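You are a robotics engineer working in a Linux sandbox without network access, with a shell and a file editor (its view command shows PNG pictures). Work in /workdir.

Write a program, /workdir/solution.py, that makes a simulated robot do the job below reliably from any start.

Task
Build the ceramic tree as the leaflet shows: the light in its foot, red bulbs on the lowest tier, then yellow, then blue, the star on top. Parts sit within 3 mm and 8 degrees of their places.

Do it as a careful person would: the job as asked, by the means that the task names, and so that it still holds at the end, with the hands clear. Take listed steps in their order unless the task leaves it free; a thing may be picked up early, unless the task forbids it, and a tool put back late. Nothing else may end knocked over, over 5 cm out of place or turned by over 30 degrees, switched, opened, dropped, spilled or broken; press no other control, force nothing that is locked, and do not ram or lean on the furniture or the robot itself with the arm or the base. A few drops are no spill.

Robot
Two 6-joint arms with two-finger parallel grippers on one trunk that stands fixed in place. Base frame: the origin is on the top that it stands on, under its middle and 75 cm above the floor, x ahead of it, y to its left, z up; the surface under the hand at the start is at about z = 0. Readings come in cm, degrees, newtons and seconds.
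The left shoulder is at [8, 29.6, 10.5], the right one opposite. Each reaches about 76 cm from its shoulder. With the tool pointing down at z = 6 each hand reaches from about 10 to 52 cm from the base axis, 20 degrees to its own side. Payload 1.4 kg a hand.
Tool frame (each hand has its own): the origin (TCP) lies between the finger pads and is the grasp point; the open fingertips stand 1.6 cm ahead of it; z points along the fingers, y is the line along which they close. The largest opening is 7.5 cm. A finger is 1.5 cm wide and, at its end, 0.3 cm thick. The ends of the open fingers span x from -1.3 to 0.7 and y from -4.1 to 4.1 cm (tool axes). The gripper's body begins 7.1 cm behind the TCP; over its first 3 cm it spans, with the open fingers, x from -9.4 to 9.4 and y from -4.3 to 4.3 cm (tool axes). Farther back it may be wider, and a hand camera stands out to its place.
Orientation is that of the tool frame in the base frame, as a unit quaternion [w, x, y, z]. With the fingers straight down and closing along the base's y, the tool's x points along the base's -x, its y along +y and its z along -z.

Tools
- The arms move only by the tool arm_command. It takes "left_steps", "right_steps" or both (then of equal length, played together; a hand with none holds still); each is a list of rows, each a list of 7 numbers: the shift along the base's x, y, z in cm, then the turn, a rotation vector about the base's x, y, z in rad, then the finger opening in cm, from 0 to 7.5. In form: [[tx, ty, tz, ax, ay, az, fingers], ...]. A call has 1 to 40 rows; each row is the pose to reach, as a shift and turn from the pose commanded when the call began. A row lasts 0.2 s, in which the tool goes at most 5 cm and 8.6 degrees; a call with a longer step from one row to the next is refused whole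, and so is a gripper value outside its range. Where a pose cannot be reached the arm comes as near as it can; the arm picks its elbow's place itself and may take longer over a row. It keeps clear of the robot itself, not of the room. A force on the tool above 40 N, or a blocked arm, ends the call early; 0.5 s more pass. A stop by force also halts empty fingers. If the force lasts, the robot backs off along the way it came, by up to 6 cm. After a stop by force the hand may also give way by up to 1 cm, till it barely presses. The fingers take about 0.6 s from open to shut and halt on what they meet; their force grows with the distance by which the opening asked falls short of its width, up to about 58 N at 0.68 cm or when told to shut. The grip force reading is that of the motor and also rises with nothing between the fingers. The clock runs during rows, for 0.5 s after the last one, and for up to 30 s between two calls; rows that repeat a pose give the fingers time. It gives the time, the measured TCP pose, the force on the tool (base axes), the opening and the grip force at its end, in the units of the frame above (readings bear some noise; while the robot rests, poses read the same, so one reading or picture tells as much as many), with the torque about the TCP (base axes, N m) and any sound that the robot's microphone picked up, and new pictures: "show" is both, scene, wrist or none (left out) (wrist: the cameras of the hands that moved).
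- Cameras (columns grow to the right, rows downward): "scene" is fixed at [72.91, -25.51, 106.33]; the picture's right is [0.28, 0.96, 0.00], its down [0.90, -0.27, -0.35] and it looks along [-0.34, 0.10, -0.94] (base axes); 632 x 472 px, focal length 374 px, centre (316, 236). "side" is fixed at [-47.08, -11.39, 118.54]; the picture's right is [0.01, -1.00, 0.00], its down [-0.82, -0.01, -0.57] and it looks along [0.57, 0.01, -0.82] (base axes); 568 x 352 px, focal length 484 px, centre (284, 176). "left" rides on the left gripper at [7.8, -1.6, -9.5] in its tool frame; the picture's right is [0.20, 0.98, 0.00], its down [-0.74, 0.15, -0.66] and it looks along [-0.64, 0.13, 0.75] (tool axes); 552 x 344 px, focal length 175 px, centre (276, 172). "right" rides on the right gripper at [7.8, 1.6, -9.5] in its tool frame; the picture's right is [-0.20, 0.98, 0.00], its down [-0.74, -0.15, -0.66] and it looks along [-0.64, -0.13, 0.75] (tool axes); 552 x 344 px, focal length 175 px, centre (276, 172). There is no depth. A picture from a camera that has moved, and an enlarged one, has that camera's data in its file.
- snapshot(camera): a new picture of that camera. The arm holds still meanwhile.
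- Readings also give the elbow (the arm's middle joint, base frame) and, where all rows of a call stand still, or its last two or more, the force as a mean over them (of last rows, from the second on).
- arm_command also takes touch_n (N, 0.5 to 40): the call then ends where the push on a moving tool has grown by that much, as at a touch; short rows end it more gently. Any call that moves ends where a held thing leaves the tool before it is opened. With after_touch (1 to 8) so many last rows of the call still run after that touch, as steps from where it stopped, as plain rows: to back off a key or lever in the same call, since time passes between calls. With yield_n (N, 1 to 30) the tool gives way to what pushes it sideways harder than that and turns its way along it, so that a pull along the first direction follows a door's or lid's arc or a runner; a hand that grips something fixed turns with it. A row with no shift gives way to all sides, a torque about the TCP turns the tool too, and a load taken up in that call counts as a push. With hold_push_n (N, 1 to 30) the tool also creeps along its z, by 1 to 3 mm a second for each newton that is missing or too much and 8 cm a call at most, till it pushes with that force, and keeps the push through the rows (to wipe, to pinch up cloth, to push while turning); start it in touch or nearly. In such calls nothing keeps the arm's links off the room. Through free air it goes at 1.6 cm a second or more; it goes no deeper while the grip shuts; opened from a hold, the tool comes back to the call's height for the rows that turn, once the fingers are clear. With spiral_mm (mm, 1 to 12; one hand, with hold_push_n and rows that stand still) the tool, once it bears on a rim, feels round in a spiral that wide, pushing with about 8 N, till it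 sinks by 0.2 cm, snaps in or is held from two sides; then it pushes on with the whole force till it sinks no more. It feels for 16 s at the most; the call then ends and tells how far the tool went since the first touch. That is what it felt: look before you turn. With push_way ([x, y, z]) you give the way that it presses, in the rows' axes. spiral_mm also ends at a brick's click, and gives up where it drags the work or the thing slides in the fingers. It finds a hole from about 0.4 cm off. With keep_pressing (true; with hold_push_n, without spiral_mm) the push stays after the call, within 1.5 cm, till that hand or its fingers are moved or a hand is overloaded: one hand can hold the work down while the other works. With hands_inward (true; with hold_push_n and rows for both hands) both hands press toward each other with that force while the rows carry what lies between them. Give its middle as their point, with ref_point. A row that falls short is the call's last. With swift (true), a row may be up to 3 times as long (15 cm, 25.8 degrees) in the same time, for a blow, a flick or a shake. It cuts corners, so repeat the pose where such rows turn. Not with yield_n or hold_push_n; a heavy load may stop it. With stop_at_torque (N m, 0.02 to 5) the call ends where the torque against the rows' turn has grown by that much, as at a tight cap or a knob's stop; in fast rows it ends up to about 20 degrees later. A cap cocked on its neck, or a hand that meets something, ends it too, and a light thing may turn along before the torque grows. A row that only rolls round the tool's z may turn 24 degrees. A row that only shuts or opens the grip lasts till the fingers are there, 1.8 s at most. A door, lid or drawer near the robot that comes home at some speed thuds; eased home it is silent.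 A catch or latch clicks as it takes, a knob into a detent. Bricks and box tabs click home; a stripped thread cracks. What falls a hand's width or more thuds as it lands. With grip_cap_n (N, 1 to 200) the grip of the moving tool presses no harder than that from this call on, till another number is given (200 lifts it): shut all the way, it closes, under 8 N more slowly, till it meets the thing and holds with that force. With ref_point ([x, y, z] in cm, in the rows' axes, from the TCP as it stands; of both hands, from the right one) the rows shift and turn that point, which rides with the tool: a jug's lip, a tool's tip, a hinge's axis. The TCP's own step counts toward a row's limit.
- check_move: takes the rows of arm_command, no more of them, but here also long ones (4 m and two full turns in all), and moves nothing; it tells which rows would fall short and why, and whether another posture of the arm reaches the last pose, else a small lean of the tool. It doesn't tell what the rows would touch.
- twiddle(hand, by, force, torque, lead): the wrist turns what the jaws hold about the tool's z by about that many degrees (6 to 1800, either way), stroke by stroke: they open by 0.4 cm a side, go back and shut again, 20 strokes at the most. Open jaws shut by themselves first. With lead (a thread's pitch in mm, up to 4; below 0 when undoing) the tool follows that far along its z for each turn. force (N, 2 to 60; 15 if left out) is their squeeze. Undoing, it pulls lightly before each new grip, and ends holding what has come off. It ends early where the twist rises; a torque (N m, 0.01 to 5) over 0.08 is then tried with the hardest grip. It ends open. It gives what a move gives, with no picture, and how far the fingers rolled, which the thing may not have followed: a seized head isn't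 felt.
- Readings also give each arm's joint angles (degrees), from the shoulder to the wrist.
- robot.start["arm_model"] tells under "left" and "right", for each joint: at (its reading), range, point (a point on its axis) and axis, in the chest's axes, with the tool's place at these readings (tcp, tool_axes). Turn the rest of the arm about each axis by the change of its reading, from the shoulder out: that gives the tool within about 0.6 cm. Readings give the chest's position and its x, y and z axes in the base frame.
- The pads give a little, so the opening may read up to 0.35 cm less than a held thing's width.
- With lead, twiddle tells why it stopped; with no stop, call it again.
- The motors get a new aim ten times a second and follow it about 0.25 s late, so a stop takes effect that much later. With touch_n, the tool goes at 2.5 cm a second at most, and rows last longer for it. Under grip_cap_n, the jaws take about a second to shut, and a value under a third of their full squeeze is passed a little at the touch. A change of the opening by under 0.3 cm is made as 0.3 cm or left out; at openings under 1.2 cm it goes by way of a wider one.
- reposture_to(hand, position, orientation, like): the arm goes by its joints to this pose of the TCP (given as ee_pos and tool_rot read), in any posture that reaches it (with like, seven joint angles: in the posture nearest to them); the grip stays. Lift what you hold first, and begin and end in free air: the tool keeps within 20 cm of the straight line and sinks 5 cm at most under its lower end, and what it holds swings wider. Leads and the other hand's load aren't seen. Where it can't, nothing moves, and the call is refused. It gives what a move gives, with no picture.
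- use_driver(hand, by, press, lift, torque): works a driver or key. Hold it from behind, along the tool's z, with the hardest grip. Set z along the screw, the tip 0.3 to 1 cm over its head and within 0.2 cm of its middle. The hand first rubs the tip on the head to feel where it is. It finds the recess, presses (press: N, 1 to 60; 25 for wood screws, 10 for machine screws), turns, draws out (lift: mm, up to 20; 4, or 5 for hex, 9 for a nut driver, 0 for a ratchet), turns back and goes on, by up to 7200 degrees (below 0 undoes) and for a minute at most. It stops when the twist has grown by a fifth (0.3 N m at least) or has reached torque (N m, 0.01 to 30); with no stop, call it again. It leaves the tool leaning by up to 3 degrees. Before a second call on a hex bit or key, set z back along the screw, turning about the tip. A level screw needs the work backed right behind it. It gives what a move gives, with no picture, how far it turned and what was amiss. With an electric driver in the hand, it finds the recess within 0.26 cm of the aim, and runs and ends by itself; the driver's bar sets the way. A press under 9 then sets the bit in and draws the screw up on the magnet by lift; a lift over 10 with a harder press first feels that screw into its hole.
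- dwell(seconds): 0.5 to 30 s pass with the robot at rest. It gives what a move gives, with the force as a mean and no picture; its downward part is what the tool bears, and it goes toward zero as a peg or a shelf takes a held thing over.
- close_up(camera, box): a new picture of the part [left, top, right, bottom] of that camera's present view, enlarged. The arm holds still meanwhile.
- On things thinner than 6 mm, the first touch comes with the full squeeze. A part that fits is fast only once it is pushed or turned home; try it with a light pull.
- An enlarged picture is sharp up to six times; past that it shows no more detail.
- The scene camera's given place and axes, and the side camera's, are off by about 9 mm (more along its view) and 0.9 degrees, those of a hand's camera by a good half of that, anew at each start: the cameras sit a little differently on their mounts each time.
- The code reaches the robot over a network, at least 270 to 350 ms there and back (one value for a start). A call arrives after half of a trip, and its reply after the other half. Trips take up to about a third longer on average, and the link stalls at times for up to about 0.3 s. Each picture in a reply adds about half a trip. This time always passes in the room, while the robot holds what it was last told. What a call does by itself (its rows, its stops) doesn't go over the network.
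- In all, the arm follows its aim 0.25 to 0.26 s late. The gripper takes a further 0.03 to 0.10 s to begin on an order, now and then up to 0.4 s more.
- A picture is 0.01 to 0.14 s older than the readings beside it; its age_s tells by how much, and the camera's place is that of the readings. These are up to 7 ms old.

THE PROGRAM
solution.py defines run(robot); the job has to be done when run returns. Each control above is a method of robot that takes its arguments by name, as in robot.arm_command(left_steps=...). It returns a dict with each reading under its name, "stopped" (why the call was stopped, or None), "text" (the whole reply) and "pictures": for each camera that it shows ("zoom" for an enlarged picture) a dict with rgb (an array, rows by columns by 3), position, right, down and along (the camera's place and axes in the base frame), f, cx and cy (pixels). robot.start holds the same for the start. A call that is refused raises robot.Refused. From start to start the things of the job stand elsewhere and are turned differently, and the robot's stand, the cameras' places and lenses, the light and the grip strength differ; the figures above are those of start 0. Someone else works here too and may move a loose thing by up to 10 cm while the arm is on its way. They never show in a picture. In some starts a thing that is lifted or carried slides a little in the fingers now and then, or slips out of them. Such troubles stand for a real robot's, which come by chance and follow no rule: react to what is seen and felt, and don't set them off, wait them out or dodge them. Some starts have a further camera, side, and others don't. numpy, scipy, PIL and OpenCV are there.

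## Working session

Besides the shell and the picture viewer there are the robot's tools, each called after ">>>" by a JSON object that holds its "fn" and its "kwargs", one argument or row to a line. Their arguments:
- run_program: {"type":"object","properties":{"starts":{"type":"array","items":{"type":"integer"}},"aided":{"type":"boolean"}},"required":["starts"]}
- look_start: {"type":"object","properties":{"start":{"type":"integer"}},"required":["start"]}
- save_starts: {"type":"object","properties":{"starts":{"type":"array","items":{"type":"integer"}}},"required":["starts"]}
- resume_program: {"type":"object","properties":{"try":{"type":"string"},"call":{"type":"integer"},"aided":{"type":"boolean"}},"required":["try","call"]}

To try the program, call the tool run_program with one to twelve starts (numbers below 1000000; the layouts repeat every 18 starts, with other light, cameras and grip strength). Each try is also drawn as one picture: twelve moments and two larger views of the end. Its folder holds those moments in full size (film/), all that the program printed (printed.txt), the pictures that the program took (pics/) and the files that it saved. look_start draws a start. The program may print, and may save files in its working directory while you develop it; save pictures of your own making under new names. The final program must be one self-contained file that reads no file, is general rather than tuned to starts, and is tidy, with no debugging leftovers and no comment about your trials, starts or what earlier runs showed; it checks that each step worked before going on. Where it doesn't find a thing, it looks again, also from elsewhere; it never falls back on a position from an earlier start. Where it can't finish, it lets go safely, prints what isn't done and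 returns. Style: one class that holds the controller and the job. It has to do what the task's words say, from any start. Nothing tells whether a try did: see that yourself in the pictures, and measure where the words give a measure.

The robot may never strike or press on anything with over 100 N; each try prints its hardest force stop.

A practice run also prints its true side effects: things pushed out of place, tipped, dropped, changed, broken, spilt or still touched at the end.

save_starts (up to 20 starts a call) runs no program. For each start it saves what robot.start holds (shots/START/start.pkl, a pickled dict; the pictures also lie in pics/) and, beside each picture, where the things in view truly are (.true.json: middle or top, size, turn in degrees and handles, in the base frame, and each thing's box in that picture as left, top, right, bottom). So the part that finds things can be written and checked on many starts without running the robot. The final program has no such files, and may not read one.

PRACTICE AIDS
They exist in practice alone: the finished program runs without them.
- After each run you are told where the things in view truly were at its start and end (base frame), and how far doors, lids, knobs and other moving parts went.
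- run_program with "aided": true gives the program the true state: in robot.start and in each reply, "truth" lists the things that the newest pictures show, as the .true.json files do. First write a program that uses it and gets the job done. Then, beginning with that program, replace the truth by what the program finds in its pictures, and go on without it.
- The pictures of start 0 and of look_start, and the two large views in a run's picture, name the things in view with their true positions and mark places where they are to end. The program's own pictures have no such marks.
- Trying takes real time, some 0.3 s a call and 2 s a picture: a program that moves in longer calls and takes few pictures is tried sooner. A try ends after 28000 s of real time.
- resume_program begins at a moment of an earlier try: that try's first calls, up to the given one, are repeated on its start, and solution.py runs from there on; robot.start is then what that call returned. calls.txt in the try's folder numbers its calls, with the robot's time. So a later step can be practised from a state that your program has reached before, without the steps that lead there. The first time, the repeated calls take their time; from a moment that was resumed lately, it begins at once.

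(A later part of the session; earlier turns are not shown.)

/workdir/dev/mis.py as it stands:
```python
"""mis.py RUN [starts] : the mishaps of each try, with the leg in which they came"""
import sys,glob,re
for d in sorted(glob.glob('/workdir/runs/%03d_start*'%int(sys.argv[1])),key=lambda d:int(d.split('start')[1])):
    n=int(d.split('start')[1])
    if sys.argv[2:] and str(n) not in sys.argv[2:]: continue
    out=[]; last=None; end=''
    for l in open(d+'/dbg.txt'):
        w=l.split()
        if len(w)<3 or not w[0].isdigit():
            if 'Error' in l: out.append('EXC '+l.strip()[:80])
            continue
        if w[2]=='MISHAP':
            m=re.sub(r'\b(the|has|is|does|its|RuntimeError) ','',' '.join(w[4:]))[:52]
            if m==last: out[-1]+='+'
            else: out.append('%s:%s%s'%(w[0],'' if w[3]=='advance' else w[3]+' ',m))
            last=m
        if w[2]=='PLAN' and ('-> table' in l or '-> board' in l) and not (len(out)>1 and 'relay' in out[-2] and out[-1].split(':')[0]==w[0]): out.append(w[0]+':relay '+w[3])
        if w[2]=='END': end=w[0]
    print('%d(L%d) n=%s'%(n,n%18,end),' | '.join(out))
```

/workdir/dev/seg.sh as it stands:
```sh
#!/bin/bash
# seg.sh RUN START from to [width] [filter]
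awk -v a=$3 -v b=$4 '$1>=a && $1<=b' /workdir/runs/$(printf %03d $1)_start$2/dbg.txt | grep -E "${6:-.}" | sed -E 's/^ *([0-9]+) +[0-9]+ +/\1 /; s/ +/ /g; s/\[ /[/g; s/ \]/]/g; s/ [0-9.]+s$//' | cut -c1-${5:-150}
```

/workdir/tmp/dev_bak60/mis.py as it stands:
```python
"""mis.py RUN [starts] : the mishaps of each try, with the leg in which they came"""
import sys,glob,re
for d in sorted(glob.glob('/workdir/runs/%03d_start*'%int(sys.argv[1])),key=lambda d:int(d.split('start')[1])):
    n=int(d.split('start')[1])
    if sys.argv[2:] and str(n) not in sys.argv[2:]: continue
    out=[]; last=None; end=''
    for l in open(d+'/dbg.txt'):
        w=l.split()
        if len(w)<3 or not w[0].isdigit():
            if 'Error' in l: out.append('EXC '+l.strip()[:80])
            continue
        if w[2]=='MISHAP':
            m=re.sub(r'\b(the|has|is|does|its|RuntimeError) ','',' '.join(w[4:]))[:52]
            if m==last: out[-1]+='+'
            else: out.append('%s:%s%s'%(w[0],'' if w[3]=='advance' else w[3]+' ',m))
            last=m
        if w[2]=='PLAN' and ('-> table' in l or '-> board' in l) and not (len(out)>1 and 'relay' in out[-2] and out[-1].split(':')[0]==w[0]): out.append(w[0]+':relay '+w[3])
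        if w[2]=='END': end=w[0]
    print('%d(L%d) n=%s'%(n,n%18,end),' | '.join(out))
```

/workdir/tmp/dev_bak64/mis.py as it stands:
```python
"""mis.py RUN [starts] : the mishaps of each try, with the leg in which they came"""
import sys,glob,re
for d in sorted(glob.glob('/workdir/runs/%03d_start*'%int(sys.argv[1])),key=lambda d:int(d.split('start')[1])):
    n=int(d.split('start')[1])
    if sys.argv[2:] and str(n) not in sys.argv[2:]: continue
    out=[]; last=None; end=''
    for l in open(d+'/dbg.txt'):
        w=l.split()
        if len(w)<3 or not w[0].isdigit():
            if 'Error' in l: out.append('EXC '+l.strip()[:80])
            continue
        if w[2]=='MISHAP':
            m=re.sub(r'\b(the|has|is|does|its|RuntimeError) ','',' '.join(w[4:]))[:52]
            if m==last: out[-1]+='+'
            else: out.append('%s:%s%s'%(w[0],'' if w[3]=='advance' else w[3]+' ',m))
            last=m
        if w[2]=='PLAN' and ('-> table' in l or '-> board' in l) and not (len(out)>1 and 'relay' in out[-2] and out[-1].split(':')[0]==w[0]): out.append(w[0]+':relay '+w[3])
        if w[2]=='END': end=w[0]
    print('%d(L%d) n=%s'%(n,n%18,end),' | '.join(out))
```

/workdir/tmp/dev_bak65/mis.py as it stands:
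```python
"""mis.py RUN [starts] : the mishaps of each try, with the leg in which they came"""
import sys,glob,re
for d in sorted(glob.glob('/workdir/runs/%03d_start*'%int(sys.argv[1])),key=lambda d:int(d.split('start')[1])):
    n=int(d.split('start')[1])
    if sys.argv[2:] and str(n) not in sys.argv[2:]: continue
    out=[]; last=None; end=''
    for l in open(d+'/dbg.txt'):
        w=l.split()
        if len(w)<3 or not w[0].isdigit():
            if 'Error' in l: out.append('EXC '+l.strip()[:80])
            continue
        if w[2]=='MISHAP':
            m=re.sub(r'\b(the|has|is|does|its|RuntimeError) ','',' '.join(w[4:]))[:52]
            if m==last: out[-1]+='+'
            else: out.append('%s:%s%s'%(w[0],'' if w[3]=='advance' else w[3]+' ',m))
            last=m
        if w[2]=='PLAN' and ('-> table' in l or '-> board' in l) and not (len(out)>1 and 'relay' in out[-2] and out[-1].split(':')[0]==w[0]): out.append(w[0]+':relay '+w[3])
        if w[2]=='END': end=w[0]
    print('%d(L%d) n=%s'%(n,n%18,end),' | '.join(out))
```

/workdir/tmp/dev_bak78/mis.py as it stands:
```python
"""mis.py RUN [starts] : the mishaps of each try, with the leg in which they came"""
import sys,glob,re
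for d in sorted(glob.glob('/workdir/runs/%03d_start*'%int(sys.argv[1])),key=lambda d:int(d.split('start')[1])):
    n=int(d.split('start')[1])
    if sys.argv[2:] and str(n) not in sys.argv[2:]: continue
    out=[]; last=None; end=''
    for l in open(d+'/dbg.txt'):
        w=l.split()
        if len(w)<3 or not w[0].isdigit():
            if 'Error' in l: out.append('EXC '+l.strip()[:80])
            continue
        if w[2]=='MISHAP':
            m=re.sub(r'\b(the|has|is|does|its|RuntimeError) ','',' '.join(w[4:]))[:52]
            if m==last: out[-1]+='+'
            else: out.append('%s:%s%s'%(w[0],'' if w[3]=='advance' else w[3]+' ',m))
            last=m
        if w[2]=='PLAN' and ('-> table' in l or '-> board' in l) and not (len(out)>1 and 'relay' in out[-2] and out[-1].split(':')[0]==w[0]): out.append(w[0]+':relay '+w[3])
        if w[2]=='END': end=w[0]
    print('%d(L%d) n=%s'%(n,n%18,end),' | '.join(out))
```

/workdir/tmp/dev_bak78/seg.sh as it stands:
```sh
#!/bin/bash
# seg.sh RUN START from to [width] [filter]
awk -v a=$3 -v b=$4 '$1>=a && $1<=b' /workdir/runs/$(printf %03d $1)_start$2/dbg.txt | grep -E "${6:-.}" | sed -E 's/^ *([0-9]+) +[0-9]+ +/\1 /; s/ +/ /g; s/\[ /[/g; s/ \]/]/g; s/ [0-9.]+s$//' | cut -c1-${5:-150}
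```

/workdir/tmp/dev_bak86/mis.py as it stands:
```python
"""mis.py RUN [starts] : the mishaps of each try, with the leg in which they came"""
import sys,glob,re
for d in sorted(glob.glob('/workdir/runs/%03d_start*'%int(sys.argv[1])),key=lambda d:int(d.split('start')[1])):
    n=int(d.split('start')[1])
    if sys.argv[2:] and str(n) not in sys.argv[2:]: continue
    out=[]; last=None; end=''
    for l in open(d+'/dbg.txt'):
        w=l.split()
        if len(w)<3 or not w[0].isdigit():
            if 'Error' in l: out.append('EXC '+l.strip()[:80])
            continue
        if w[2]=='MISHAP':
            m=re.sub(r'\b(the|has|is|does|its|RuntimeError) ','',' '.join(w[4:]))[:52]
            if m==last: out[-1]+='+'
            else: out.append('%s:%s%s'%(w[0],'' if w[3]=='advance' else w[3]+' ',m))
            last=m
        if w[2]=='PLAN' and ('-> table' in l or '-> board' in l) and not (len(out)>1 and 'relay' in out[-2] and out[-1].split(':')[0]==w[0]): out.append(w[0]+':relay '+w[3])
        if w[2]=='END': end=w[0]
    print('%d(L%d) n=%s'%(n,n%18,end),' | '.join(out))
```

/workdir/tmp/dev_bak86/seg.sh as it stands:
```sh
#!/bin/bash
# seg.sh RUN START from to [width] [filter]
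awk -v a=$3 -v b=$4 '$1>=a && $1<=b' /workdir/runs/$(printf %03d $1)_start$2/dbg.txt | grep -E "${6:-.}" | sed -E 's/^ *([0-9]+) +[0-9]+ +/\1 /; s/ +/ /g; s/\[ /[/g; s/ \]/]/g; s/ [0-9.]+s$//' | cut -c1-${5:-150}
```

>>> {"fn": "run_program", "kwargs": {
  "starts": [455,366,491,176,177,178,179,180,181,182,183,184]
}}

```text
start 455: the program ran to its end; ended at 1375 s after 763 calls; force stops 0; side effects: none; picture: runs/087_start455/film.png
truly, at the start (base frame, cm): tree foot middle [58.1, 7.3, 2.8], turned 82.0 degrees; battery light middle [42.7, -18.7, 1.3], turned 138.0 degrees; large tree tier middle [79.3, -15.6, 3.0], turned 14.0 degrees; red peg bulb middle [32.8, -13.8, 1.9], turned -128.0 degrees; red peg bulb middle [21.4, -7.9, 1.9], turned -111.0 degrees; red peg bulb middle [30.2, -9.0, 1.9], turned 7.0 degrees; red peg bulb middle [42.6, 9.6, 1.9], turned 137.0 degrees; medium tree tier middle [80.2, 11.1, 2.8], turned 131.0 degrees; yellow peg bulb middle [32.6, 11.5, 1.9], turned -29.0 degrees; yellow peg bulb middle [49.5, -14.4, 1.9], turned 44.0 degrees; yellow peg bulb middle [53.0, -3.2, 1.9], turned 25.0 degrees; yellow peg bulb middle [47.0, -3.3, 1.9], turned -171.0 degrees; small tree tier middle [24.9, 22.0, 2.6], turned -92.0 degrees; blue peg bulb middle [56.7, 17.7, 1.9], turned -151.0 degrees; blue peg bulb middle [58.1, -15.0, 1.9], turned -67.0 degrees; blue peg bulb middle [14.1, 4.4, 1.9], turned -134.0 degrees
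truly, at the end (base frame, cm): tree foot middle [32.6, -23.7, 2.8], turned 1.0 degrees; battery light middle [32.5, -23.7, 5.7], turned 139.0 degrees; large tree tier middle [32.6, -23.7, 7.0], turned 91.0 degrees; red peg bulb middle [27.5, -18.7, 6.6], turned -82.0 degrees; red peg bulb middle [37.8, -28.7, 6.6], turned 159.0 degrees; red peg bulb middle [37.5, -18.6, 6.6], turned 37.0 degrees; red peg bulb middle [27.7, -28.8, 6.6], turned 108.0 degrees; medium tree tier middle [32.7, -23.7, 11.2], turned 92.0 degrees; yellow peg bulb middle [32.5, -18.0, 11.0], turned -12.0 degrees; yellow peg bulb middle [38.4, -23.5, 11.0], turned 46.0 degrees; yellow peg bulb middle [32.9, -29.4, 11.0], turned 42.0 degrees; yellow peg bulb middle [26.9, -23.8, 11.0], turned 174.0 degrees; small tree tier middle [32.7, -23.6, 15.0], turned -178.0 degrees; blue peg bulb middle [36.0, -26.6, 15.0], turned -180.0 degrees; blue peg bulb middle [29.4, -20.6, 15.0], turned -110.0 degrees; blue peg bulb middle [29.7, -26.9, 15.0], turned -179.0 degrees
The tree is built.

start 366: the program ran to its end; ended at 1293 s after 703 calls; force stops 0; side effects: none; picture: runs/087_start366/film.png
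truly, at the start (base frame, cm): tree foot middle [53.1, -1.0, 2.8], turned -3.0 degrees; battery light middle [59.9, -12.9, 1.3], turned 119.0 degrees; large tree tier middle [80.0, -9.6, 3.0], turned 14.0 degrees; red peg bulb middle [9.3, -7.4, 1.9], turned 73.0 degrees; red peg bulb middle [31.3, 12.0, 1.9], turned -124.0 degrees; red peg bulb middle [9.8, 15.5, 1.9], turned 26.0 degrees; red peg bulb middle [25.8, 24.5, 1.9], turned -60.0 degrees; medium tree tier middle [69.1, 13.0, 2.8], turned -8.0 degrees; yellow peg bulb middle [31.9, 18.4, 1.9], turned -119.0 degrees; yellow peg bulb middle [65.6, -0.6, 1.9], turned -155.0 degrees; yellow peg bulb middle [29.1, -5.8, 1.9], turned 104.0 degrees; yellow peg bulb middle [16.1, 13.2, 1.9], turned -24.0 degrees; small tree tier middle [28.8, -12.8, 2.6], turned 92.0 degrees; blue peg bulb middle [49.6, -15.5, 1.9], turned -127.0 degrees; blue peg bulb middle [58.2, 8.9, 1.9], turned 84.0 degrees; blue peg bulb middle [26.3, 16.9, 1.9], turned -166.0 degrees
truly, at the end (base frame, cm): tree foot middle [40.9, -19.9, 2.8], turned 90.0 degrees; battery light middle [40.9, -20.0, 5.7], turned 104.0 degrees; large tree tier middle [40.9, -20.0, 7.0], turned 1.0 degrees; red peg bulb middle [35.8, -15.0, 6.6], turned 179.0 degrees; red peg bulb middle [36.0, -25.1, 6.6], turned -109.0 degrees; red peg bulb middle [46.0, -25.0, 6.6], turned -35.0 degrees; red peg bulb middle [45.9, -14.9, 6.6], turned -135.0 degrees; medium tree tier middle [40.9, -20.0, 11.2], turned -88.0 degrees; yellow peg bulb middle [41.2, -25.7, 11.0], turned -116.0 degrees; yellow peg bulb middle [46.7, -19.7, 11.0], turned -110.0 degrees; yellow peg bulb middle [35.2, -20.2, 11.0], turned 107.0 degrees; yellow peg bulb middle [40.7,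 -14.3, 11.0], turned 25.0 degrees; small tree tier middle [41.0, -20.0, 15.0], turned 2.0 degrees; blue peg bulb middle [44.0, -16.7, 15.0], turned -112.0 degrees; blue peg bulb middle [44.3, -23.0, 15.0], turned 71.0 degrees; blue peg bulb middle [37.9, -23.2, 15.0], turned -179.0 degrees
The tree is built.

start 491: the program ran to its end; ended at 954 s after 446 calls; force stops 0; side effects: tree large on the floor; picture: runs/087_start491/film.png
truly, at the start (base frame, cm): tree foot middle [58.1, 7.3, 2.8], turned 82.0 degrees; battery light middle [42.7, -18.7, 1.3], turned 138.0 degrees; large tree tier middle [79.3, -15.6, 3.0], turned 14.0 degrees; red peg bulb middle [32.8, -13.8, 1.9], turned -128.0 degrees; red peg bulb middle [30.2, -9.0, 1.9], turned 7.0 degrees; red peg bulb middle [42.6, 9.6, 1.9], turned 137.0 degrees; medium tree tier middle [80.2, 11.1, 2.8], turned 131.0 degrees; yellow peg bulb middle [32.6, 11.5, 1.9], turned -29.0 degrees; yellow peg bulb middle [49.5, -14.4, 1.9], turned 44.0 degrees; yellow peg bulb middle [53.0, -3.2, 1.9], turned 25.0 degrees; yellow peg bulb middle [47.0, -3.3, 1.9], turned -171.0 degrees; small tree tier middle [24.9, 22.0, 2.6], turned -92.0 degrees; blue peg bulb middle [56.7, 17.7, 1.9], turned -151.0 degrees; blue peg bulb middle [58.1, -15.0, 1.9], turned -67.0 degrees; blue peg bulb middle [14.1, 4.4, 1.9], turned -134.0 degrees; blue peg bulb middle [9.2, 12.0, 1.9], turned 67.0 degrees
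truly, at the end (base frame, cm): tree foot middle [32.5, -24.2, 2.8], turned 1.0 degrees; battery light middle [32.6, -24.1, 5.7], turned 139.0 degrees; large tree tier middle [7.2, -12.7, -72.0], turned -163.0 degrees; red peg bulb middle [32.8, -13.8, 1.9], turned -128.0 degrees; red peg bulb middle [21.4, -7.9, 1.9], turned -111.0 degrees; red peg bulb middle [30.2, -9.0, 1.9], turned 7.0 degrees; red peg bulb middle [42.6, 9.6, 1.9], turned 137.0 degrees; medium tree tier middle [80.2, 11.1, 2.8], turned 131.0 degrees; yellow peg bulb middle [32.6, 11.5, 1.9], turned -29.0 degrees; yellow peg bulb middle [49.5, -14.4, 1.9], turned 44.0 degrees; yellow peg bulb middle [53.0, -3.2, 1.9], turned 25.0 degrees; yellow peg bulb middle [47.0, -3.3, 1.9], turned -171.0 degrees; small tree tier middle [24.9, 22.0, 2.6], turned -92.0 degrees; blue peg bulb middle [56.7, 17.7, 1.9], turned -151.0 degrees; blue peg bulb middle [58.1, -15.0, 1.9], turned -67.0 degrees; blue peg bulb middle [14.1, 4.4, 1.9], turned -134.0 degrees
Not done: 1 x large tier on the foot.
Not done: 4 x red bulb on the large tier.
Not done: 1 x medium tier on the large tier.
Not done: 4 x yellow bulb on the medium tier.
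Not done: 1 x small tier on the medium tier.
Not done: 4 x blue bulb on the small tier.
Not done: 1 x tip on the small tier.
Not done: 1 x star on the tip.

start 176: the program ran to its end; ended at 760 s after 448 calls; force stops 0; side effects: none; picture: runs/087_start176/film.png
truly, at the start (base frame, cm): tree foot middle [36.0, -25.9, 2.8], turned -46.0 degrees; battery light middle [26.1, -37.2, 1.3], turned -176.0 degrees; large tree tier middle [50.9, -52.7, 3.0], turned -72.0 degrees; red peg bulb middle [18.8, -15.7, 1.9], turned 113.0 degrees; red peg bulb middle [26.5, 3.3, 1.9], turned 44.0 degrees; red peg bulb middle [22.6, 5.0, 1.9], turned -72.0 degrees; red peg bulb middle [37.9, 1.8, 1.9], turned 127.0 degrees; medium tree tier middle [56.8, -24.0, 2.8], turned -42.0 degrees; yellow peg bulb middle [39.4, -14.6, 1.9], turned -139.0 degrees; yellow peg bulb middle [7.2, -3.0, 1.9], turned 27.0 degrees; yellow peg bulb middle [43.0, -42.2, 1.9], turned 129.0 degrees; yellow peg bulb middle [20.2, -23.1, 1.9], turned -59.0 degrees; small tree tier middle [17.3, 9.7, 2.6], turned -38.0 degrees; blue peg bulb middle [45.7, -29.7, 1.9], turned 150.0 degrees; blue peg bulb middle [33.0, 10.3, 1.9], turned -116.0 degrees; blue peg bulb middle [11.8, 0.1, 1.9], turned -163.0 degrees
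truly, at the end (base frame, cm): tree foot middle [36.0, -25.9, 2.8], turned -46.0 degrees; battery light middle [35.9, -25.9, 5.7], turned -132.0 degrees; large tree tier middle [36.0, -25.9, 7.0], turned -45.0 degrees; red peg bulb middle [36.0, -33.0, 6.6], turned -67.0 degrees; red peg bulb middle [43.1, -25.8, 6.6], turned -15.0 degrees; red peg bulb middle [36.0, -18.7, 6.6], turned -57.0 degrees; red peg bulb middle [28.8, -25.9, 6.6], turned 127.0 degrees; medium tree tier middle [36.1, -25.9, 11.2], turned 45.0 degrees; yellow peg bulb middle [32.0, -21.8, 11.0], turned 161.0 degrees; yellow peg bulb middle [40.1, -30.0, 11.0], turned -122.0 degrees; yellow peg bulb middle [31.9, -29.9, 11.0], turned 130.0 degrees; yellow peg bulb middle [40.2, -21.8, 11.0], turned -14.0 degrees; small tree tier middle [36.1, -25.9, 15.0], turned -45.0 degrees; blue peg bulb middle [36.1, -21.5, 15.0], turned 15.0 degrees; blue peg bulb middle [31.6, -25.9, 15.0], turned -162.0 degrees; blue peg bulb middle [40.5, -26.0, 15.0], turned 63.0 degrees
The tree is built.

start 177: the program ran to its end; ended at 792 s after 485 calls; force stops 0; side effects: none; picture: runs/087_start177/film.png
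truly, at the start (base frame, cm): tree foot middle [39.6, -21.0, 2.8], turned 140.0 degrees; battery light middle [44.8, -35.3, 1.3], turned 143.0 degrees; large tree tier middle [65.4, -38.5, 3.0], turned 136.0 degrees; red peg bulb middle [24.3, 7.5, 1.9], turned 128.0 degrees; red peg bulb middle [7.1, -13.6, 1.9], turned -29.0 degrees; red peg bulb middle [24.3, -24.8, 1.9], turned 162.0 degrees; red peg bulb middle [44.1, -9.1, 1.9], turned -52.0 degrees; medium tree tier middle [58.0, -24.0, 2.8], turned -45.0 degrees; yellow peg bulb middle [37.1, 2.8, 1.9], turned -132.0 degrees; yellow peg bulb middle [48.5, -29.7, 1.9], turned 178.0 degrees; yellow peg bulb middle [29.2, 2.2, 1.9], turned 165.0 degrees; yellow peg bulb middle [6.1, -8.0, 1.9], turned -112.0 degrees; small tree tier middle [8.4, 8.2, 2.6], turned 20.0 degrees; blue peg bulb middle [51.6, -14.8, 1.9], turned -19.0 degrees; blue peg bulb middle [17.3, -16.9, 1.9], turned -52.0 degrees; blue peg bulb middle [39.5, 12.4, 1.9], turned -6.0 degrees
truly, at the end (base frame, cm): tree foot middle [39.6, -21.0, 2.8], turned 140.0 degrees; battery light middle [39.5, -21.0, 5.7], turned 176.0 degrees; large tree tier middle [39.5, -21.0, 7.0], turned 140.0 degrees; red peg bulb middle [32.4, -21.7, 6.6], turned 88.0 degrees; red peg bulb middle [38.9, -13.9, 6.6], turned 35.0 degrees; red peg bulb middle [40.1, -28.1, 6.6], turned 123.0 degrees; red peg bulb middle [46.6, -20.4, 6.6], turned -78.0 degrees; medium tree tier middle [39.5, -21.0, 11.2], turned -40.0 degrees; yellow peg bulb middle [35.2, -17.3, 11.0], turned 159.0 degrees; yellow peg bulb middle [43.2, -16.6, 11.0], turned 153.0 degrees; yellow peg bulb middle [35.8, -25.4, 11.0], turned 170.0 degrees; yellow peg bulb middle [43.9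, -24.7, 11.0], turned 174.0 degrees; small tree tier middle [39.6, -21.0, 15.0], turned -40.0 degrees; blue peg bulb middle [39.2, -16.5, 15.0], turned 59.0 degrees; blue peg bulb middle [44.0, -20.6, 15.0], turned 177.0 degrees; blue peg bulb middle [40.0, -25.4, 15.0], turned 29.0 degrees
The tree is built.

start 178: the program ran to its end; ended at 857 s after 513 calls; force stops 0; side effects: none; picture: runs/087_start178/film.png
truly, at the start (base frame, cm): tree foot middle [38.5, -22.3, 2.8], turned -45.0 degrees; battery light middle [46.1, -29.1, 1.3], turned -148.0 degrees; large tree tier middle [46.0, -49.0, 3.0], turned 70.0 degrees; red peg bulb middle [37.9, -2.8, 1.9], turned 34.0 degrees; red peg bulb middle [33.0, -36.0, 1.9], turned -71.0 degrees; red peg bulb middle [33.2, -29.9, 1.9], turned -128.0 degrees; red peg bulb middle [51.7, -32.1, 1.9], turned -30.0 degrees; medium tree tier middle [63.9, -38.2, 2.8], turned -110.0 degrees; yellow peg bulb middle [27.9, 12.1, 1.9], turned -141.0 degrees; yellow peg bulb middle [9.8, 4.7, 1.9], turned 149.0 degrees; yellow peg bulb middle [53.8, -27.8, 1.9], turned -155.0 degrees; yellow peg bulb middle [42.1, -8.9, 1.9], turned 140.0 degrees; small tree tier middle [2.7, 15.1, 2.6], turned -67.0 degrees; blue peg bulb middle [59.5, -24.3, 1.9], turned -5.0 degrees; blue peg bulb middle [32.7, 1.9, 1.9], turned -14.0 degrees; blue peg bulb middle [37.9, 11.4, 1.9], turned 29.0 degrees
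truly, at the end (base frame, cm): tree foot middle [38.5, -22.3, 2.8], turned -45.0 degrees; battery light middle [38.4, -22.2, 5.7], turned -103.0 degrees; large tree tier middle [38.5, -22.2, 7.0], turned 135.0 degrees; red peg bulb middle [31.4, -22.3, 6.6], turned -85.0 degrees; red peg bulb middle [38.5, -15.1, 6.6], turned 46.0 degrees; medium tree tier middle [38.5, -22.2, 11.2], turned -45.0 degrees; yellow peg bulb middle [34.4, -18.1, 11.0], turned 144.0 degrees; yellow peg bulb middle [42.6, -26.2, 11.0], turned 74.0 degrees; yellow peg bulb middle [42.5, -18.0, 11.0], turned -170.0 degrees; yellow peg bulb middle [34.5, -26.2, 11.0], turned 156.0 degrees; small tree tier middle [38.5, -22.1, 15.0], turned 44.0 degrees; blue peg bulb middle [38.4, -26.5, 15.0], turned 26.0 degrees; blue peg bulb middle [43.0, -22.2, 15.0], turned 81.0 degrees; blue peg bulb middle [34.1, -22.1, 15.0], turned -60.0 degrees; blue peg bulb middle [38.6, -17.7, 15.0], turned 29.0 degrees; tree tip middle [38.5, -22.1, 18.6], turned -135.0 degrees
The tree is built.

start 179: the program ran to its end; ended at 880 s after 545 calls; force stops 0; side effects: none; picture: runs/087_start179/film.png
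truly, at the start (base frame, cm): tree foot middle [38.5, -22.3, 2.8], turned -45.0 degrees; battery light middle [41.2, -37.3, 1.3], turned -84.0 degrees; large tree tier middle [68.5, -46.3, 3.0], turned 112.0 degrees; red peg bulb middle [23.2, -30.4, 1.9], turned -26.0 degrees; red peg bulb middle [53.1, -15.9, 1.9], turned 173.0 degrees; red peg bulb middle [42.9, -9.1, 1.9], turned -56.0 degrees; red peg bulb middle [22.1, -16.4, 1.9], turned -49.0 degrees; medium tree tier middle [54.9, -31.5, 2.8], turned -56.0 degrees; yellow peg bulb middle [4.0, 8.0, 1.9], turned 19.0 degrees; yellow peg bulb middle [48.7, -13.2, 1.9], turned -63.0 degrees; yellow peg bulb middle [44.6, -13.1, 1.9], turned 131.0 degrees; yellow peg bulb middle [28.4, -27.9, 1.9], turned -158.0 degrees; small tree tier middle [25.5, 13.5, 2.6], turned -66.0 degrees; blue peg bulb middle [42.7, -3.6, 1.9], turned -138.0 degrees; blue peg bulb middle [38.7, -2.5, 1.9], turned 101.0 degrees; blue peg bulb middle [8.9, -5.5, 1.9], turned 167.0 degrees
truly, at the end (base frame, cm): tree foot middle [38.5, -22.3, 2.8], turned -45.0 degrees; large tree tier middle [38.6, -22.3, 7.0], turned 46.0 degrees; red peg bulb middle [31.5, -22.3, 6.6], turned 5.0 degrees; red peg bulb middle [38.5, -15.1, 6.6], turned -127.0 degrees; red peg bulb middle [45.7, -22.2, 6.6], turned -71.0 degrees; medium tree tier middle [38.6, -22.3, 11.2], turned 46.0 degrees; yellow peg bulb middle [42.7, -26.2, 11.0], turned -100.0 degrees; yellow peg bulb middle [34.5, -26.4, 11.0], turned -17.0 degrees; yellow peg bulb middle [42.6, -18.2, 11.0], turned 57.0 degrees; yellow peg bulb middle [34.5, -18.3, 11.0], turned 62.0 degrees; small tree tier middle [38.5, -22.2, 15.0], turned -45.0 degrees; blue peg bulb middle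 [38.6, -17.8, 15.0], turned -94.0 degrees; blue peg bulb middle [34.1, -22.2, 15.0], turned 70.0 degrees; blue peg bulb middle [38.6, -26.7, 15.0], turned 93.0 degrees; blue peg bulb middle [43.0, -22.2, 15.0], turned -91.0 degrees; tree tip middle [38.5, -22.2, 18.6], turned -45.0 degrees
The tree is built.

start 180: the program ran to its end; ended at 1016 s after 566 calls; force stops 0; side effects: none; picture: runs/087_start180/film.png
truly, at the start (base frame, cm): tree foot middle [38.5, -22.3, 2.8], turned -45.0 degrees; battery light middle [36.5, -39.7, 1.3], turned -81.0 degrees; large tree tier middle [68.2, -40.9, 3.0], turned 154.0 degrees; red peg bulb middle [21.0, -17.1, 1.9], turned 170.0 degrees; red peg bulb middle [38.1, 12.9, 1.9], turned -68.0 degrees; red peg bulb middle [37.1, 2.8, 1.9], turned -63.0 degrees; red peg bulb middle [51.1, -35.5, 1.9], turned -108.0 degrees; medium tree tier middle [58.0, -24.0, 2.8], turned -45.0 degrees; yellow peg bulb middle [52.7, -10.8, 1.9], turned -172.0 degrees; yellow peg bulb middle [10.5, 5.4, 1.9], turned 50.0 degrees; yellow peg bulb middle [44.3, -5.8, 1.9], turned -15.0 degrees; yellow peg bulb middle [48.9, -16.6, 1.9], turned -89.0 degrees; small tree tier middle [5.5, 11.3, 2.6], turned 46.0 degrees; blue peg bulb middle [46.8, -13.5, 1.9], turned -90.0 degrees; blue peg bulb middle [21.5, -25.0, 1.9], turned -109.0 degrees; blue peg bulb middle [50.2, -29.4, 1.9], turned -69.0 degrees
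truly, at the end (base frame, cm): tree foot middle [38.6, -22.3, 2.8], turned -45.0 degrees; battery light middle [38.5, -22.3, 5.7], turned -52.0 degrees; large tree tier middle [38.6, -22.2, 7.0], turned 136.0 degrees; red peg bulb middle [38.5, -15.1, 6.6], turned -115.0 degrees; red peg bulb middle [38.6, -29.3, 6.6], turned -130.0 degrees; red peg bulb middle [45.7, -22.2, 6.6], turned -73.0 degrees; red peg bulb middle [31.4, -22.3, 6.6], turned -92.0 degrees; medium tree tier middle [38.6, -22.2, 11.2], turned -44.0 degrees; yellow peg bulb middle [34.6, -26.3, 11.0], turned 21.0 degrees; yellow peg bulb middle [34.5, -18.1, 11.0], turned -75.0 degrees; yellow peg bulb middle [42.7, -26.2, 11.0], turned -89.0 degrees; small tree tier middle [38.6, -22.1, 15.0], turned -44.0 degrees; blue peg bulb middle [43.1, -22.1, 15.0], turned -75.0 degrees; blue peg bulb middle [38.7, -26.6, 15.0], turned -143.0 degrees; blue peg bulb middle [38.6, -17.7, 15.0], turned -73.0 degrees; blue peg bulb middle [34.2, -22.1, 15.0], turned -151.0 degrees
The tree is built.

start 181: the program ran to its end; ended at 794 s after 481 calls; force stops 0; side effects: none; picture: runs/087_start181/film.png
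truly, at the start (base frame, cm): tree foot middle [28.4, -29.5, 2.8], turned 132.0 degrees; battery light middle [45.4, -35.7, 1.3], turned 43.0 degrees; large tree tier middle [51.4, -51.1, 3.0], turned 2.0 degrees; red peg bulb middle [24.7, 8.3, 1.9], turned 66.0 degrees; red peg bulb middle [43.2, -24.8, 1.9], turned -149.0 degrees; red peg bulb middle [8.4, 14.5, 1.9], turned -133.0 degrees; red peg bulb middle [39.3, -37.5, 1.9], turned 141.0 degrees; medium tree tier middle [58.5, -26.2, 2.8], turned -38.0 degrees; yellow peg bulb middle [51.4, -15.9, 1.9], turned 48.0 degrees; yellow peg bulb middle [33.2, 14.8, 1.9], turned 170.0 degrees; yellow peg bulb middle [9.7, -3.8, 1.9], turned -39.0 degrees; yellow peg bulb middle [30.7, 4.8, 1.9], turned 46.0 degrees; small tree tier middle [17.7, -22.2, 2.6], turned -46.0 degrees; blue peg bulb middle [38.3, -8.8, 1.9], turned 144.0 degrees; blue peg bulb middle [49.2, -9.1, 1.9], turned 18.0 degrees; blue peg bulb middle [42.6, -5.6, 1.9], turned 80.0 degrees
truly, at the end (base frame, cm): tree foot middle [32.6, -27.5, 2.8], turned 121.0 degrees; large tree tier middle [32.6, -27.5, 7.0], turned 30.0 degrees; red peg bulb middle [25.7, -25.7, 6.6], turned -26.0 degrees; red peg bulb middle [34.5, -20.6, 6.6], turned -60.0 degrees; red peg bulb middle [30.8, -34.4, 6.6], turned 166.0 degrees; medium tree tier middle [32.7, -27.5, 11.2], turned 32.0 degrees; yellow peg bulb middle [27.7, -30.6, 11.0], turned 32.0 degrees; yellow peg bulb middle [29.6, -22.7, 11.0], turned 93.0 degrees; yellow peg bulb middle [35.7, -32.5, 11.0], turned 156.0 degrees; yellow peg bulb middle [37.5, -24.5, 11.0], turned 47.0 degrees; small tree tier middle [32.7, -27.5, 15.0], turned 32.0 degrees; blue peg bulb middle [37.0, -28.5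, 15.0], turned 115.0 degrees; blue peg bulb middle [31.7, -31.8, 15.0], turned 64.0 degrees; blue peg bulb middle [28.3, -26.5, 15.0], turned 37.0 degrees; blue peg bulb middle [33.7, -23.1, 15.0], turned -149.0 degrees; tree tip middle [32.6, -27.6, 18.6], turned -58.0 degrees
The tree is built.

start 182: the program ran to its end; ended at 808 s after 479 calls; force stops 0; side effects: none; picture: runs/087_start182/film.png
truly, at the start (base frame, cm): tree foot middle [22.8, -31.1, 2.8], turned -127.0 degrees; battery light middle [51.7, -44.7, 1.3], turned -108.0 degrees; large tree tier middle [59.9, -53.8, 3.0], turned -54.0 degrees; red peg bulb middle [16.3, 6.4, 1.9], turned -1.0 degrees; red peg bulb middle [27.6, 7.6, 1.9], turned -168.0 degrees; red peg bulb middle [38.5, -4.2, 1.9], turned 136.0 degrees; red peg bulb middle [21.5, -17.2, 1.9], turned 178.0 degrees; medium tree tier middle [55.8, -28.8, 2.8], turned -16.0 degrees; yellow peg bulb middle [43.0, -19.6, 1.9], turned -111.0 degrees; yellow peg bulb middle [15.5, 12.5, 1.9], turned 64.0 degrees; yellow peg bulb middle [39.8, -22.3, 1.9], turned 45.0 degrees; yellow peg bulb middle [33.0, -21.9, 1.9], turned -1.0 degrees; small tree tier middle [5.8, 9.4, 2.6], turned 57.0 degrees; blue peg bulb middle [32.7, -27.5, 1.9], turned -135.0 degrees; blue peg bulb middle [13.5, -23.8, 1.9], turned -104.0 degrees; blue peg bulb middle [30.0, -20.0, 1.9], turned 164.0 degrees
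truly, at the end (base frame, cm): tree foot middle [35.8, -43.6, 2.8], turned -119.0 degrees; battery light middle [35.8, -43.5, 5.7], turned -107.0 degrees; large tree tier middle [35.9, -43.5, 7.0], turned -29.0 degrees; red peg bulb middle [42.8, -41.6, 6.6], turned -17.0 degrees; red peg bulb middle [34.0, -36.7, 6.6], turned 101.0 degrees; red peg bulb middle [29.0, -45.5, 6.6], turned 137.0 degrees; red peg bulb middle [37.8, -50.4, 6.6], turned 118.0 degrees; medium tree tier middle [35.9, -43.6, 11.2], turned -30.0 degrees; yellow peg bulb middle [30.9, -40.7, 11.0], turned -140.0 degrees; yellow peg bulb middle [38.8, -38.6, 11.0], turned 77.0 degrees; yellow peg bulb middle [40.9, -46.4, 11.0], turned 30.0 degrees; yellow peg bulb middle [33.1, -48.6, 11.0], turned -106.0 degrees; small tree tier middle [36.0, -43.6, 15.0], turned -119.0 degrees; blue peg bulb middle [31.7, -44.8, 15.0], turned -101.0 degrees; blue peg bulb middle [40.3, -42.4, 15.0], turned 17.0 degrees; blue peg bulb middle [34.7, -39.4, 15.0], turned 119.0 degrees
The tree is built.

start 183: the program ran to its end; ended at 775 s after 469 calls; force stops 0; side effects: none; picture: runs/087_start183/film.png
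truly, at the start (base frame, cm): tree foot middle [37.0, -24.8, 2.8], turned -131.0 degrees; battery light middle [33.6, -43.1, 1.3], turned -7.0 degrees; large tree tier middle [51.3, -45.7, 3.0], turned -157.0 degrees; red peg bulb middle [41.9, -11.5, 1.9], turned -163.0 degrees; red peg bulb middle [11.9, -0.2, 1.9], turned 138.0 degrees; red peg bulb middle [27.1, 9.6, 1.9], turned 48.0 degrees; red peg bulb middle [28.4, 2.9, 1.9], turned -96.0 degrees; medium tree tier middle [58.9, -28.6, 2.8], turned -49.0 degrees; yellow peg bulb middle [50.1, -21.6, 1.9], turned -51.0 degrees; yellow peg bulb middle [47.2, -7.5, 1.9], turned -109.0 degrees; yellow peg bulb middle [20.3, -18.8, 1.9], turned 44.0 degrees; yellow peg bulb middle [14.8, 0.1, 0.6], turned 43.0 degrees; small tree tier middle [12.1, 10.0, 2.6], turned -46.0 degrees; blue peg bulb middle [31.4, 16.4, 1.9], turned -127.0 degrees; blue peg bulb middle [27.0, -35.5, 1.9], turned -70.0 degrees; blue peg bulb middle [24.9, 20.6, 1.9], turned 152.0 degrees
truly, at the end (base frame, cm): tree foot middle [37.0, -24.8, 2.8], turned -131.0 degrees; large tree tier middle [37.0, -24.8, 7.0], turned -130.0 degrees; red peg bulb middle [29.9, -25.5, 6.6], turned 157.0 degrees; red peg bulb middle [37.6, -31.9, 6.6], turned 22.0 degrees; red peg bulb middle [36.4, -17.7, 6.6], turned 113.0 degrees; medium tree tier middle [37.0, -24.7, 11.2], turned 50.0 degrees; yellow peg bulb middle [40.7, -20.3, 11.0], turned -106.0 degrees; yellow peg bulb middle [33.3, -29.2, 11.0], turned -73.0 degrees; yellow peg bulb middle [41.5, -28.4, 11.0], turned 4.0 degrees; yellow peg bulb middle [32.6, -21.0, 11.0], turned -141.0 degrees; small tree tier middle [37.0, -24.7, 15.0], turned -129.0 degrees; blue peg bulb middle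 [36.5, -20.3, 15.0], turned 179.0 degrees; blue peg bulb middle [41.5, -24.2, 15.0], turned -34.0 degrees; blue peg bulb middle [37.6, -29.1, 15.0], turned 152.0 degrees; blue peg bulb middle [32.6, -25.2, 15.0], turned -66.0 degrees; tree tip middle [37.0, -24.8, 18.6], turned -40.0 degrees
The tree is built.

start 184: the program ran to its end; ended at 963 s after 553 calls; force stops 0; side effects: none; picture: runs/087_start184/film.png
truly, at the start (base frame, cm): tree foot middle [37.7, -22.8, 2.8], turned -41.0 degrees; battery light middle [53.1, -13.4, 1.3], turned -25.0 degrees; large tree tier middle [51.3, -45.7, 3.0], turned -54.0 degrees; red peg bulb middle [33.4, -33.0, 1.9], turned -18.0 degrees; red peg bulb middle [44.2, -12.3, 1.9], turned -77.0 degrees; red peg bulb middle [48.0, -11.7, 1.9], turned 152.0 degrees; red peg bulb middle [46.7, -7.8, 1.9], turned 41.0 degrees; medium tree tier middle [59.6, -29.5, 2.8], turned -147.0 degrees; yellow peg bulb middle [39.8, -37.3, 1.9], turned -75.0 degrees; yellow peg bulb middle [29.4, -33.4, 1.9], turned 47.0 degrees; yellow peg bulb middle [40.1, -7.6, 1.9], turned 81.0 degrees; yellow peg bulb middle [19.4, -26.9, 1.9], turned 156.0 degrees; small tree tier middle [25.2, 16.8, 2.6], turned 35.0 degrees; blue peg bulb middle [27.8, 7.7, 1.9], turned -48.0 degrees; blue peg bulb middle [48.0, -34.4, 1.9], turned -78.0 degrees; blue peg bulb middle [23.0, 3.9, 2.5], turned 123.0 degrees
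truly, at the end (base frame, cm): tree foot middle [37.7, -22.8, 2.8], turned -41.0 degrees; battery light middle [37.7, -22.8, 5.7], turned -21.0 degrees; large tree tier middle [37.7, -22.8, 7.0], turned 50.0 degrees; red peg bulb middle [30.6, -23.4, 6.6], turned -88.0 degrees; red peg bulb middle [37.1, -15.7, 6.6], turned 90.0 degrees; medium tree tier middle [37.7, -22.7, 11.2], turned -130.0 degrees; yellow peg bulb middle [33.2, -19.0, 11.0], turned -129.0 degrees; yellow peg bulb middle [41.3, -18.3, 11.0], turned 95.0 degrees; yellow peg bulb middle [34.0, -27.1, 11.0], turned 73.0 degrees; yellow peg bulb middle [42.1, -26.4, 11.0], turned -166.0 degrees; small tree tier middle [37.7, -22.6, 15.0], turned 50.0 degrees; blue peg bulb middle [37.3, -18.2, 15.0], turned 0.0 degrees; blue peg bulb middle [33.2, -23.0, 15.0], turned -103.0 degrees; blue peg bulb middle [42.1, -22.3, 15.0], turned 158.0 degrees; blue peg bulb middle [38.1, -27.1, 15.0], turned -91.0 degrees; tree tip middle [37.7, -22.7, 18.6], turned -42.0 degrees
The tree is built.
```

```bash
cd /workdir; python3 dev/mis.py 87 | cut -c1-330; grep -n "PLAN\|MISHAP\|SUNK\|TEXT" runs/087_start491/dbg.txt | sed -n '1,40p' | cut -c1-170
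```

```text
176(L14) n=448 
177(L15) n=485 
178(L16) n=513 318:relay small | 332:small tier cannot be put down as it held
179(L17) n=545 61:relay large | 288:yellow bulb not go into place
180(L0) n=566 
181(L1) n=481 40:relay foot
182(L2) n=479 40:relay foot | 407:tip not where it was
183(L3) n=469 58:blue bulb not where it was
184(L4) n=553 412:fingers have missed blue bulb | 417:blue bulb not where it was | 438:left hand lost sight of work+ | 444:relay blue
366(L6) n=703 39:relay foot | 150:slide right arm was stopped: stopped in row 17 (right hand | 212:relay large | 248:right arm was stopped: stopped in row 8 (right hand) | 373:relay medium
455(L5) n=763 39:relay foot | 57:relay foot | 322:slide left arm was stopped: stopped in row 8 (left hand):  | 347:relay medium | 349:medium tier not where it was | 392:relay medium | 637:relay blue
491(L5) n=446 44:relay foot | 66:relay foot | 177:relay large | 213:right arm was stopped: stopped in row 12 (right hand | 274:LookupError no large tier to be seen+++
40:  44    72 PLAN foot [57.4  7.6 -0. ] left tilt 38 cost 15.6 -> table [ 24. -20.   0.]
56:  59    93   SUNK foot 0.29
67:  66   109 PLAN foot [ 24. -20.   0.] right tilt 7 cost 6.2 -> table [ 32. -24.   0.]
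78:  76   128   SUNK foot -0.13
89:  83   142 PLAN light [ 42.3 -18.5   0. ] right tilt 7 cost 3.1 -> foot 0 [ 32.  -24.    4.4] 0.1s
99:  92   157   SUNK light -0.05
113: 102   179 PLAN tug large tier [ 78.99 -15.42  -0.  ] 0.0 [-0.73 -7.05 -0.  ] cost -10.7
134: 121   220 PLAN tug large tier [ 79.85 -17.14  -0.  ] 0.0 [-0.53 -4.08 -0.  ] cost -11.1
158: 143   274 PLAN tug large tier [ 80.03 -17.59  -0.  ] 2.4 [-7.16 -1.21 -0.  ] cost -2.4
179: 164   354 PLAN tug large tier [ 75.1  -17.24  -0.  ] 2.4 [-7.15 -1.33 -0.  ] cost -7.6
193: 177   421 PLAN large tier [ 69.5 -16.7   0. ] right tilt 60 cost 20.7 -> table None [ 52. -24.   0.] 0.3s
207: 190   442   SUNK large tier 0.14
218: 197   461 PLAN large tier [ 52.1 -24.   -0. ] right tilt 22 cost 3.5 -> foot 0 [ 32.  -23.9   4. ] 0.0s
235: 212   485   SUNK large tier -0.07
236: 213   489    TEXT heard: thud, thud, thud
237: 213   489    TEXT stopped in row 12 (right hand): the held thing left the tool; the commanded pose is now the measured one
238: 213   489 MISHAP advance RuntimeError the right arm was stopped: stopped in row 12 (right hand): the held thing left the tool; the commanded pose is now the measured
297: 274   646 MISHAP advance LookupError no large tier is to be seen
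354: 331   766 MISHAP advance LookupError no large tier is to be seen
409: 387   886 MISHAP advance LookupError no large tier is to be seen
467: 445  1007 MISHAP advance LookupError no large tier is to be seen
```

```bash
cd /workdir; bash dev/seg.sh 87 491 197 217 190; awk '$1>=211 && $1<=216' runs/087_start491/calls.txt; python3 dev/ov.py 87:491 3 500 -212 -215 -217 -219 2>&1 | tail -1
```

```text
197 pic right f174 large:0.88/1 !medium:0.56/0 small:0.68/0 !tip:0.39/0 yellow:0.94/1 yellow:1.00/1 board:0.72/4
197 REL released [0.09 -0.02 -0.08] tilt [-0.89 0.5] yaw -0.2 sd [0.12 0.11 0.1] host [0. 0. 0.] ht 0.0
197 PLAN large tier [52.1 -24. -0.] right tilt 22 cost 3.5 -> foot 0 [32. -23.9 4.]
198 route right [51.9 -24.2 12.6] [5. 37. 55. 75. -19. -52.] miss [-0.08 0. 0.49]
199 pic right f174 large:0.94/3 !medium:0.59/0 small:0.62/0 !tip:0.55/0 yellow:1.00/0 board:0.93/1
200 slide [0.11 0.18 -5.04] miss [0.04 -0.08 -0.56] F [2. -1. 1.] w 5.17
201 pic right f289 large:0.93/1 yellow:1.00/1 yellow:1.00/0 yellow:1.00/0 blue:1.00/0
202 slide [0. 0.13 0.53] miss [-0.01 -0.1 -0.23] F [4. 1. 0.] w 5.17
203 SWAY 0.29 deg 0.12 cm
203 pic right f292 large:0.94/1 yellow:1.00/0 yellow:1.00/0 yellow:1.00/0 blue:0.93/0
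204 alight [0. 0.1 -1.38] miss [-0.02 0.05 0.37] F [1. 0. 1.] w 5.17
205 pic right f282 large:0.95/1 yellow:1.00/0 yellow:1.00/0 yellow:1.00/0 blue:1.00/0
206 alight [0.03 -0.07 -0.43] miss [0.01 0.04 0.43] F [0. 0. 0.] w 5.17
207 pic right f282 large:0.94/1 yellow:1.00/0 yellow:1.00/0 yellow:1.00/0 blue:1.00/0
208 alight [-0.01 -0.08 -0.47] miss [-0.07 0.1 -0.07] F [-1. 0. 0.] w 5.17
209 pic right f279 large:0.94/0 yellow:1.00/0 yellow:1.00/0 yellow:1.00/0 blue:1.00/0
210 grip -> 3.58 33.4
211 slide [0. 0. 6.] miss [0.13 0.07 0.4] F [-3. 0. -4.] w 3.58
212 pic right f278 large:0.96/0 !medium:0.55/0 yellow:1.00/0 yellow:1.00/0
212 SUNK large tier -0.07
213 TEXT heard: thud, thud, thud
213 TEXT stopped in row 12 (right hand): the held thing left the tool; the commanded pose is now the measured one
213 MISHAP advance RuntimeError the right arm was stopped: stopped in row 12 (right hand): the held thing left the tool; the commanded pose is now the measured one
214 release -> 2.95 [0.04 0.05 -0.04]
214 SEARCH large tier
215 pic right f174 foot:0.90/1 !medium:0.56/1 tip:0.81/0 light:1.00/0 red:1.00/0 red:1.00/0 board:1.00/1
216 route right [26.1 -46.2 40.5] [-40. -25. 75. 65. 1. -0.] miss [-0.09 0.1 0.17]
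217 pic scene f1313 foot:0.98/0 light:0.76/0 red:1.00/0 red:1.00/0
211 409.0 s arm_command
212 409.3 s close_up
213 413.0 s arm_command
214 414.3 s arm_command
215 414.6 s snapshot
216 418.8 s arm_command
```

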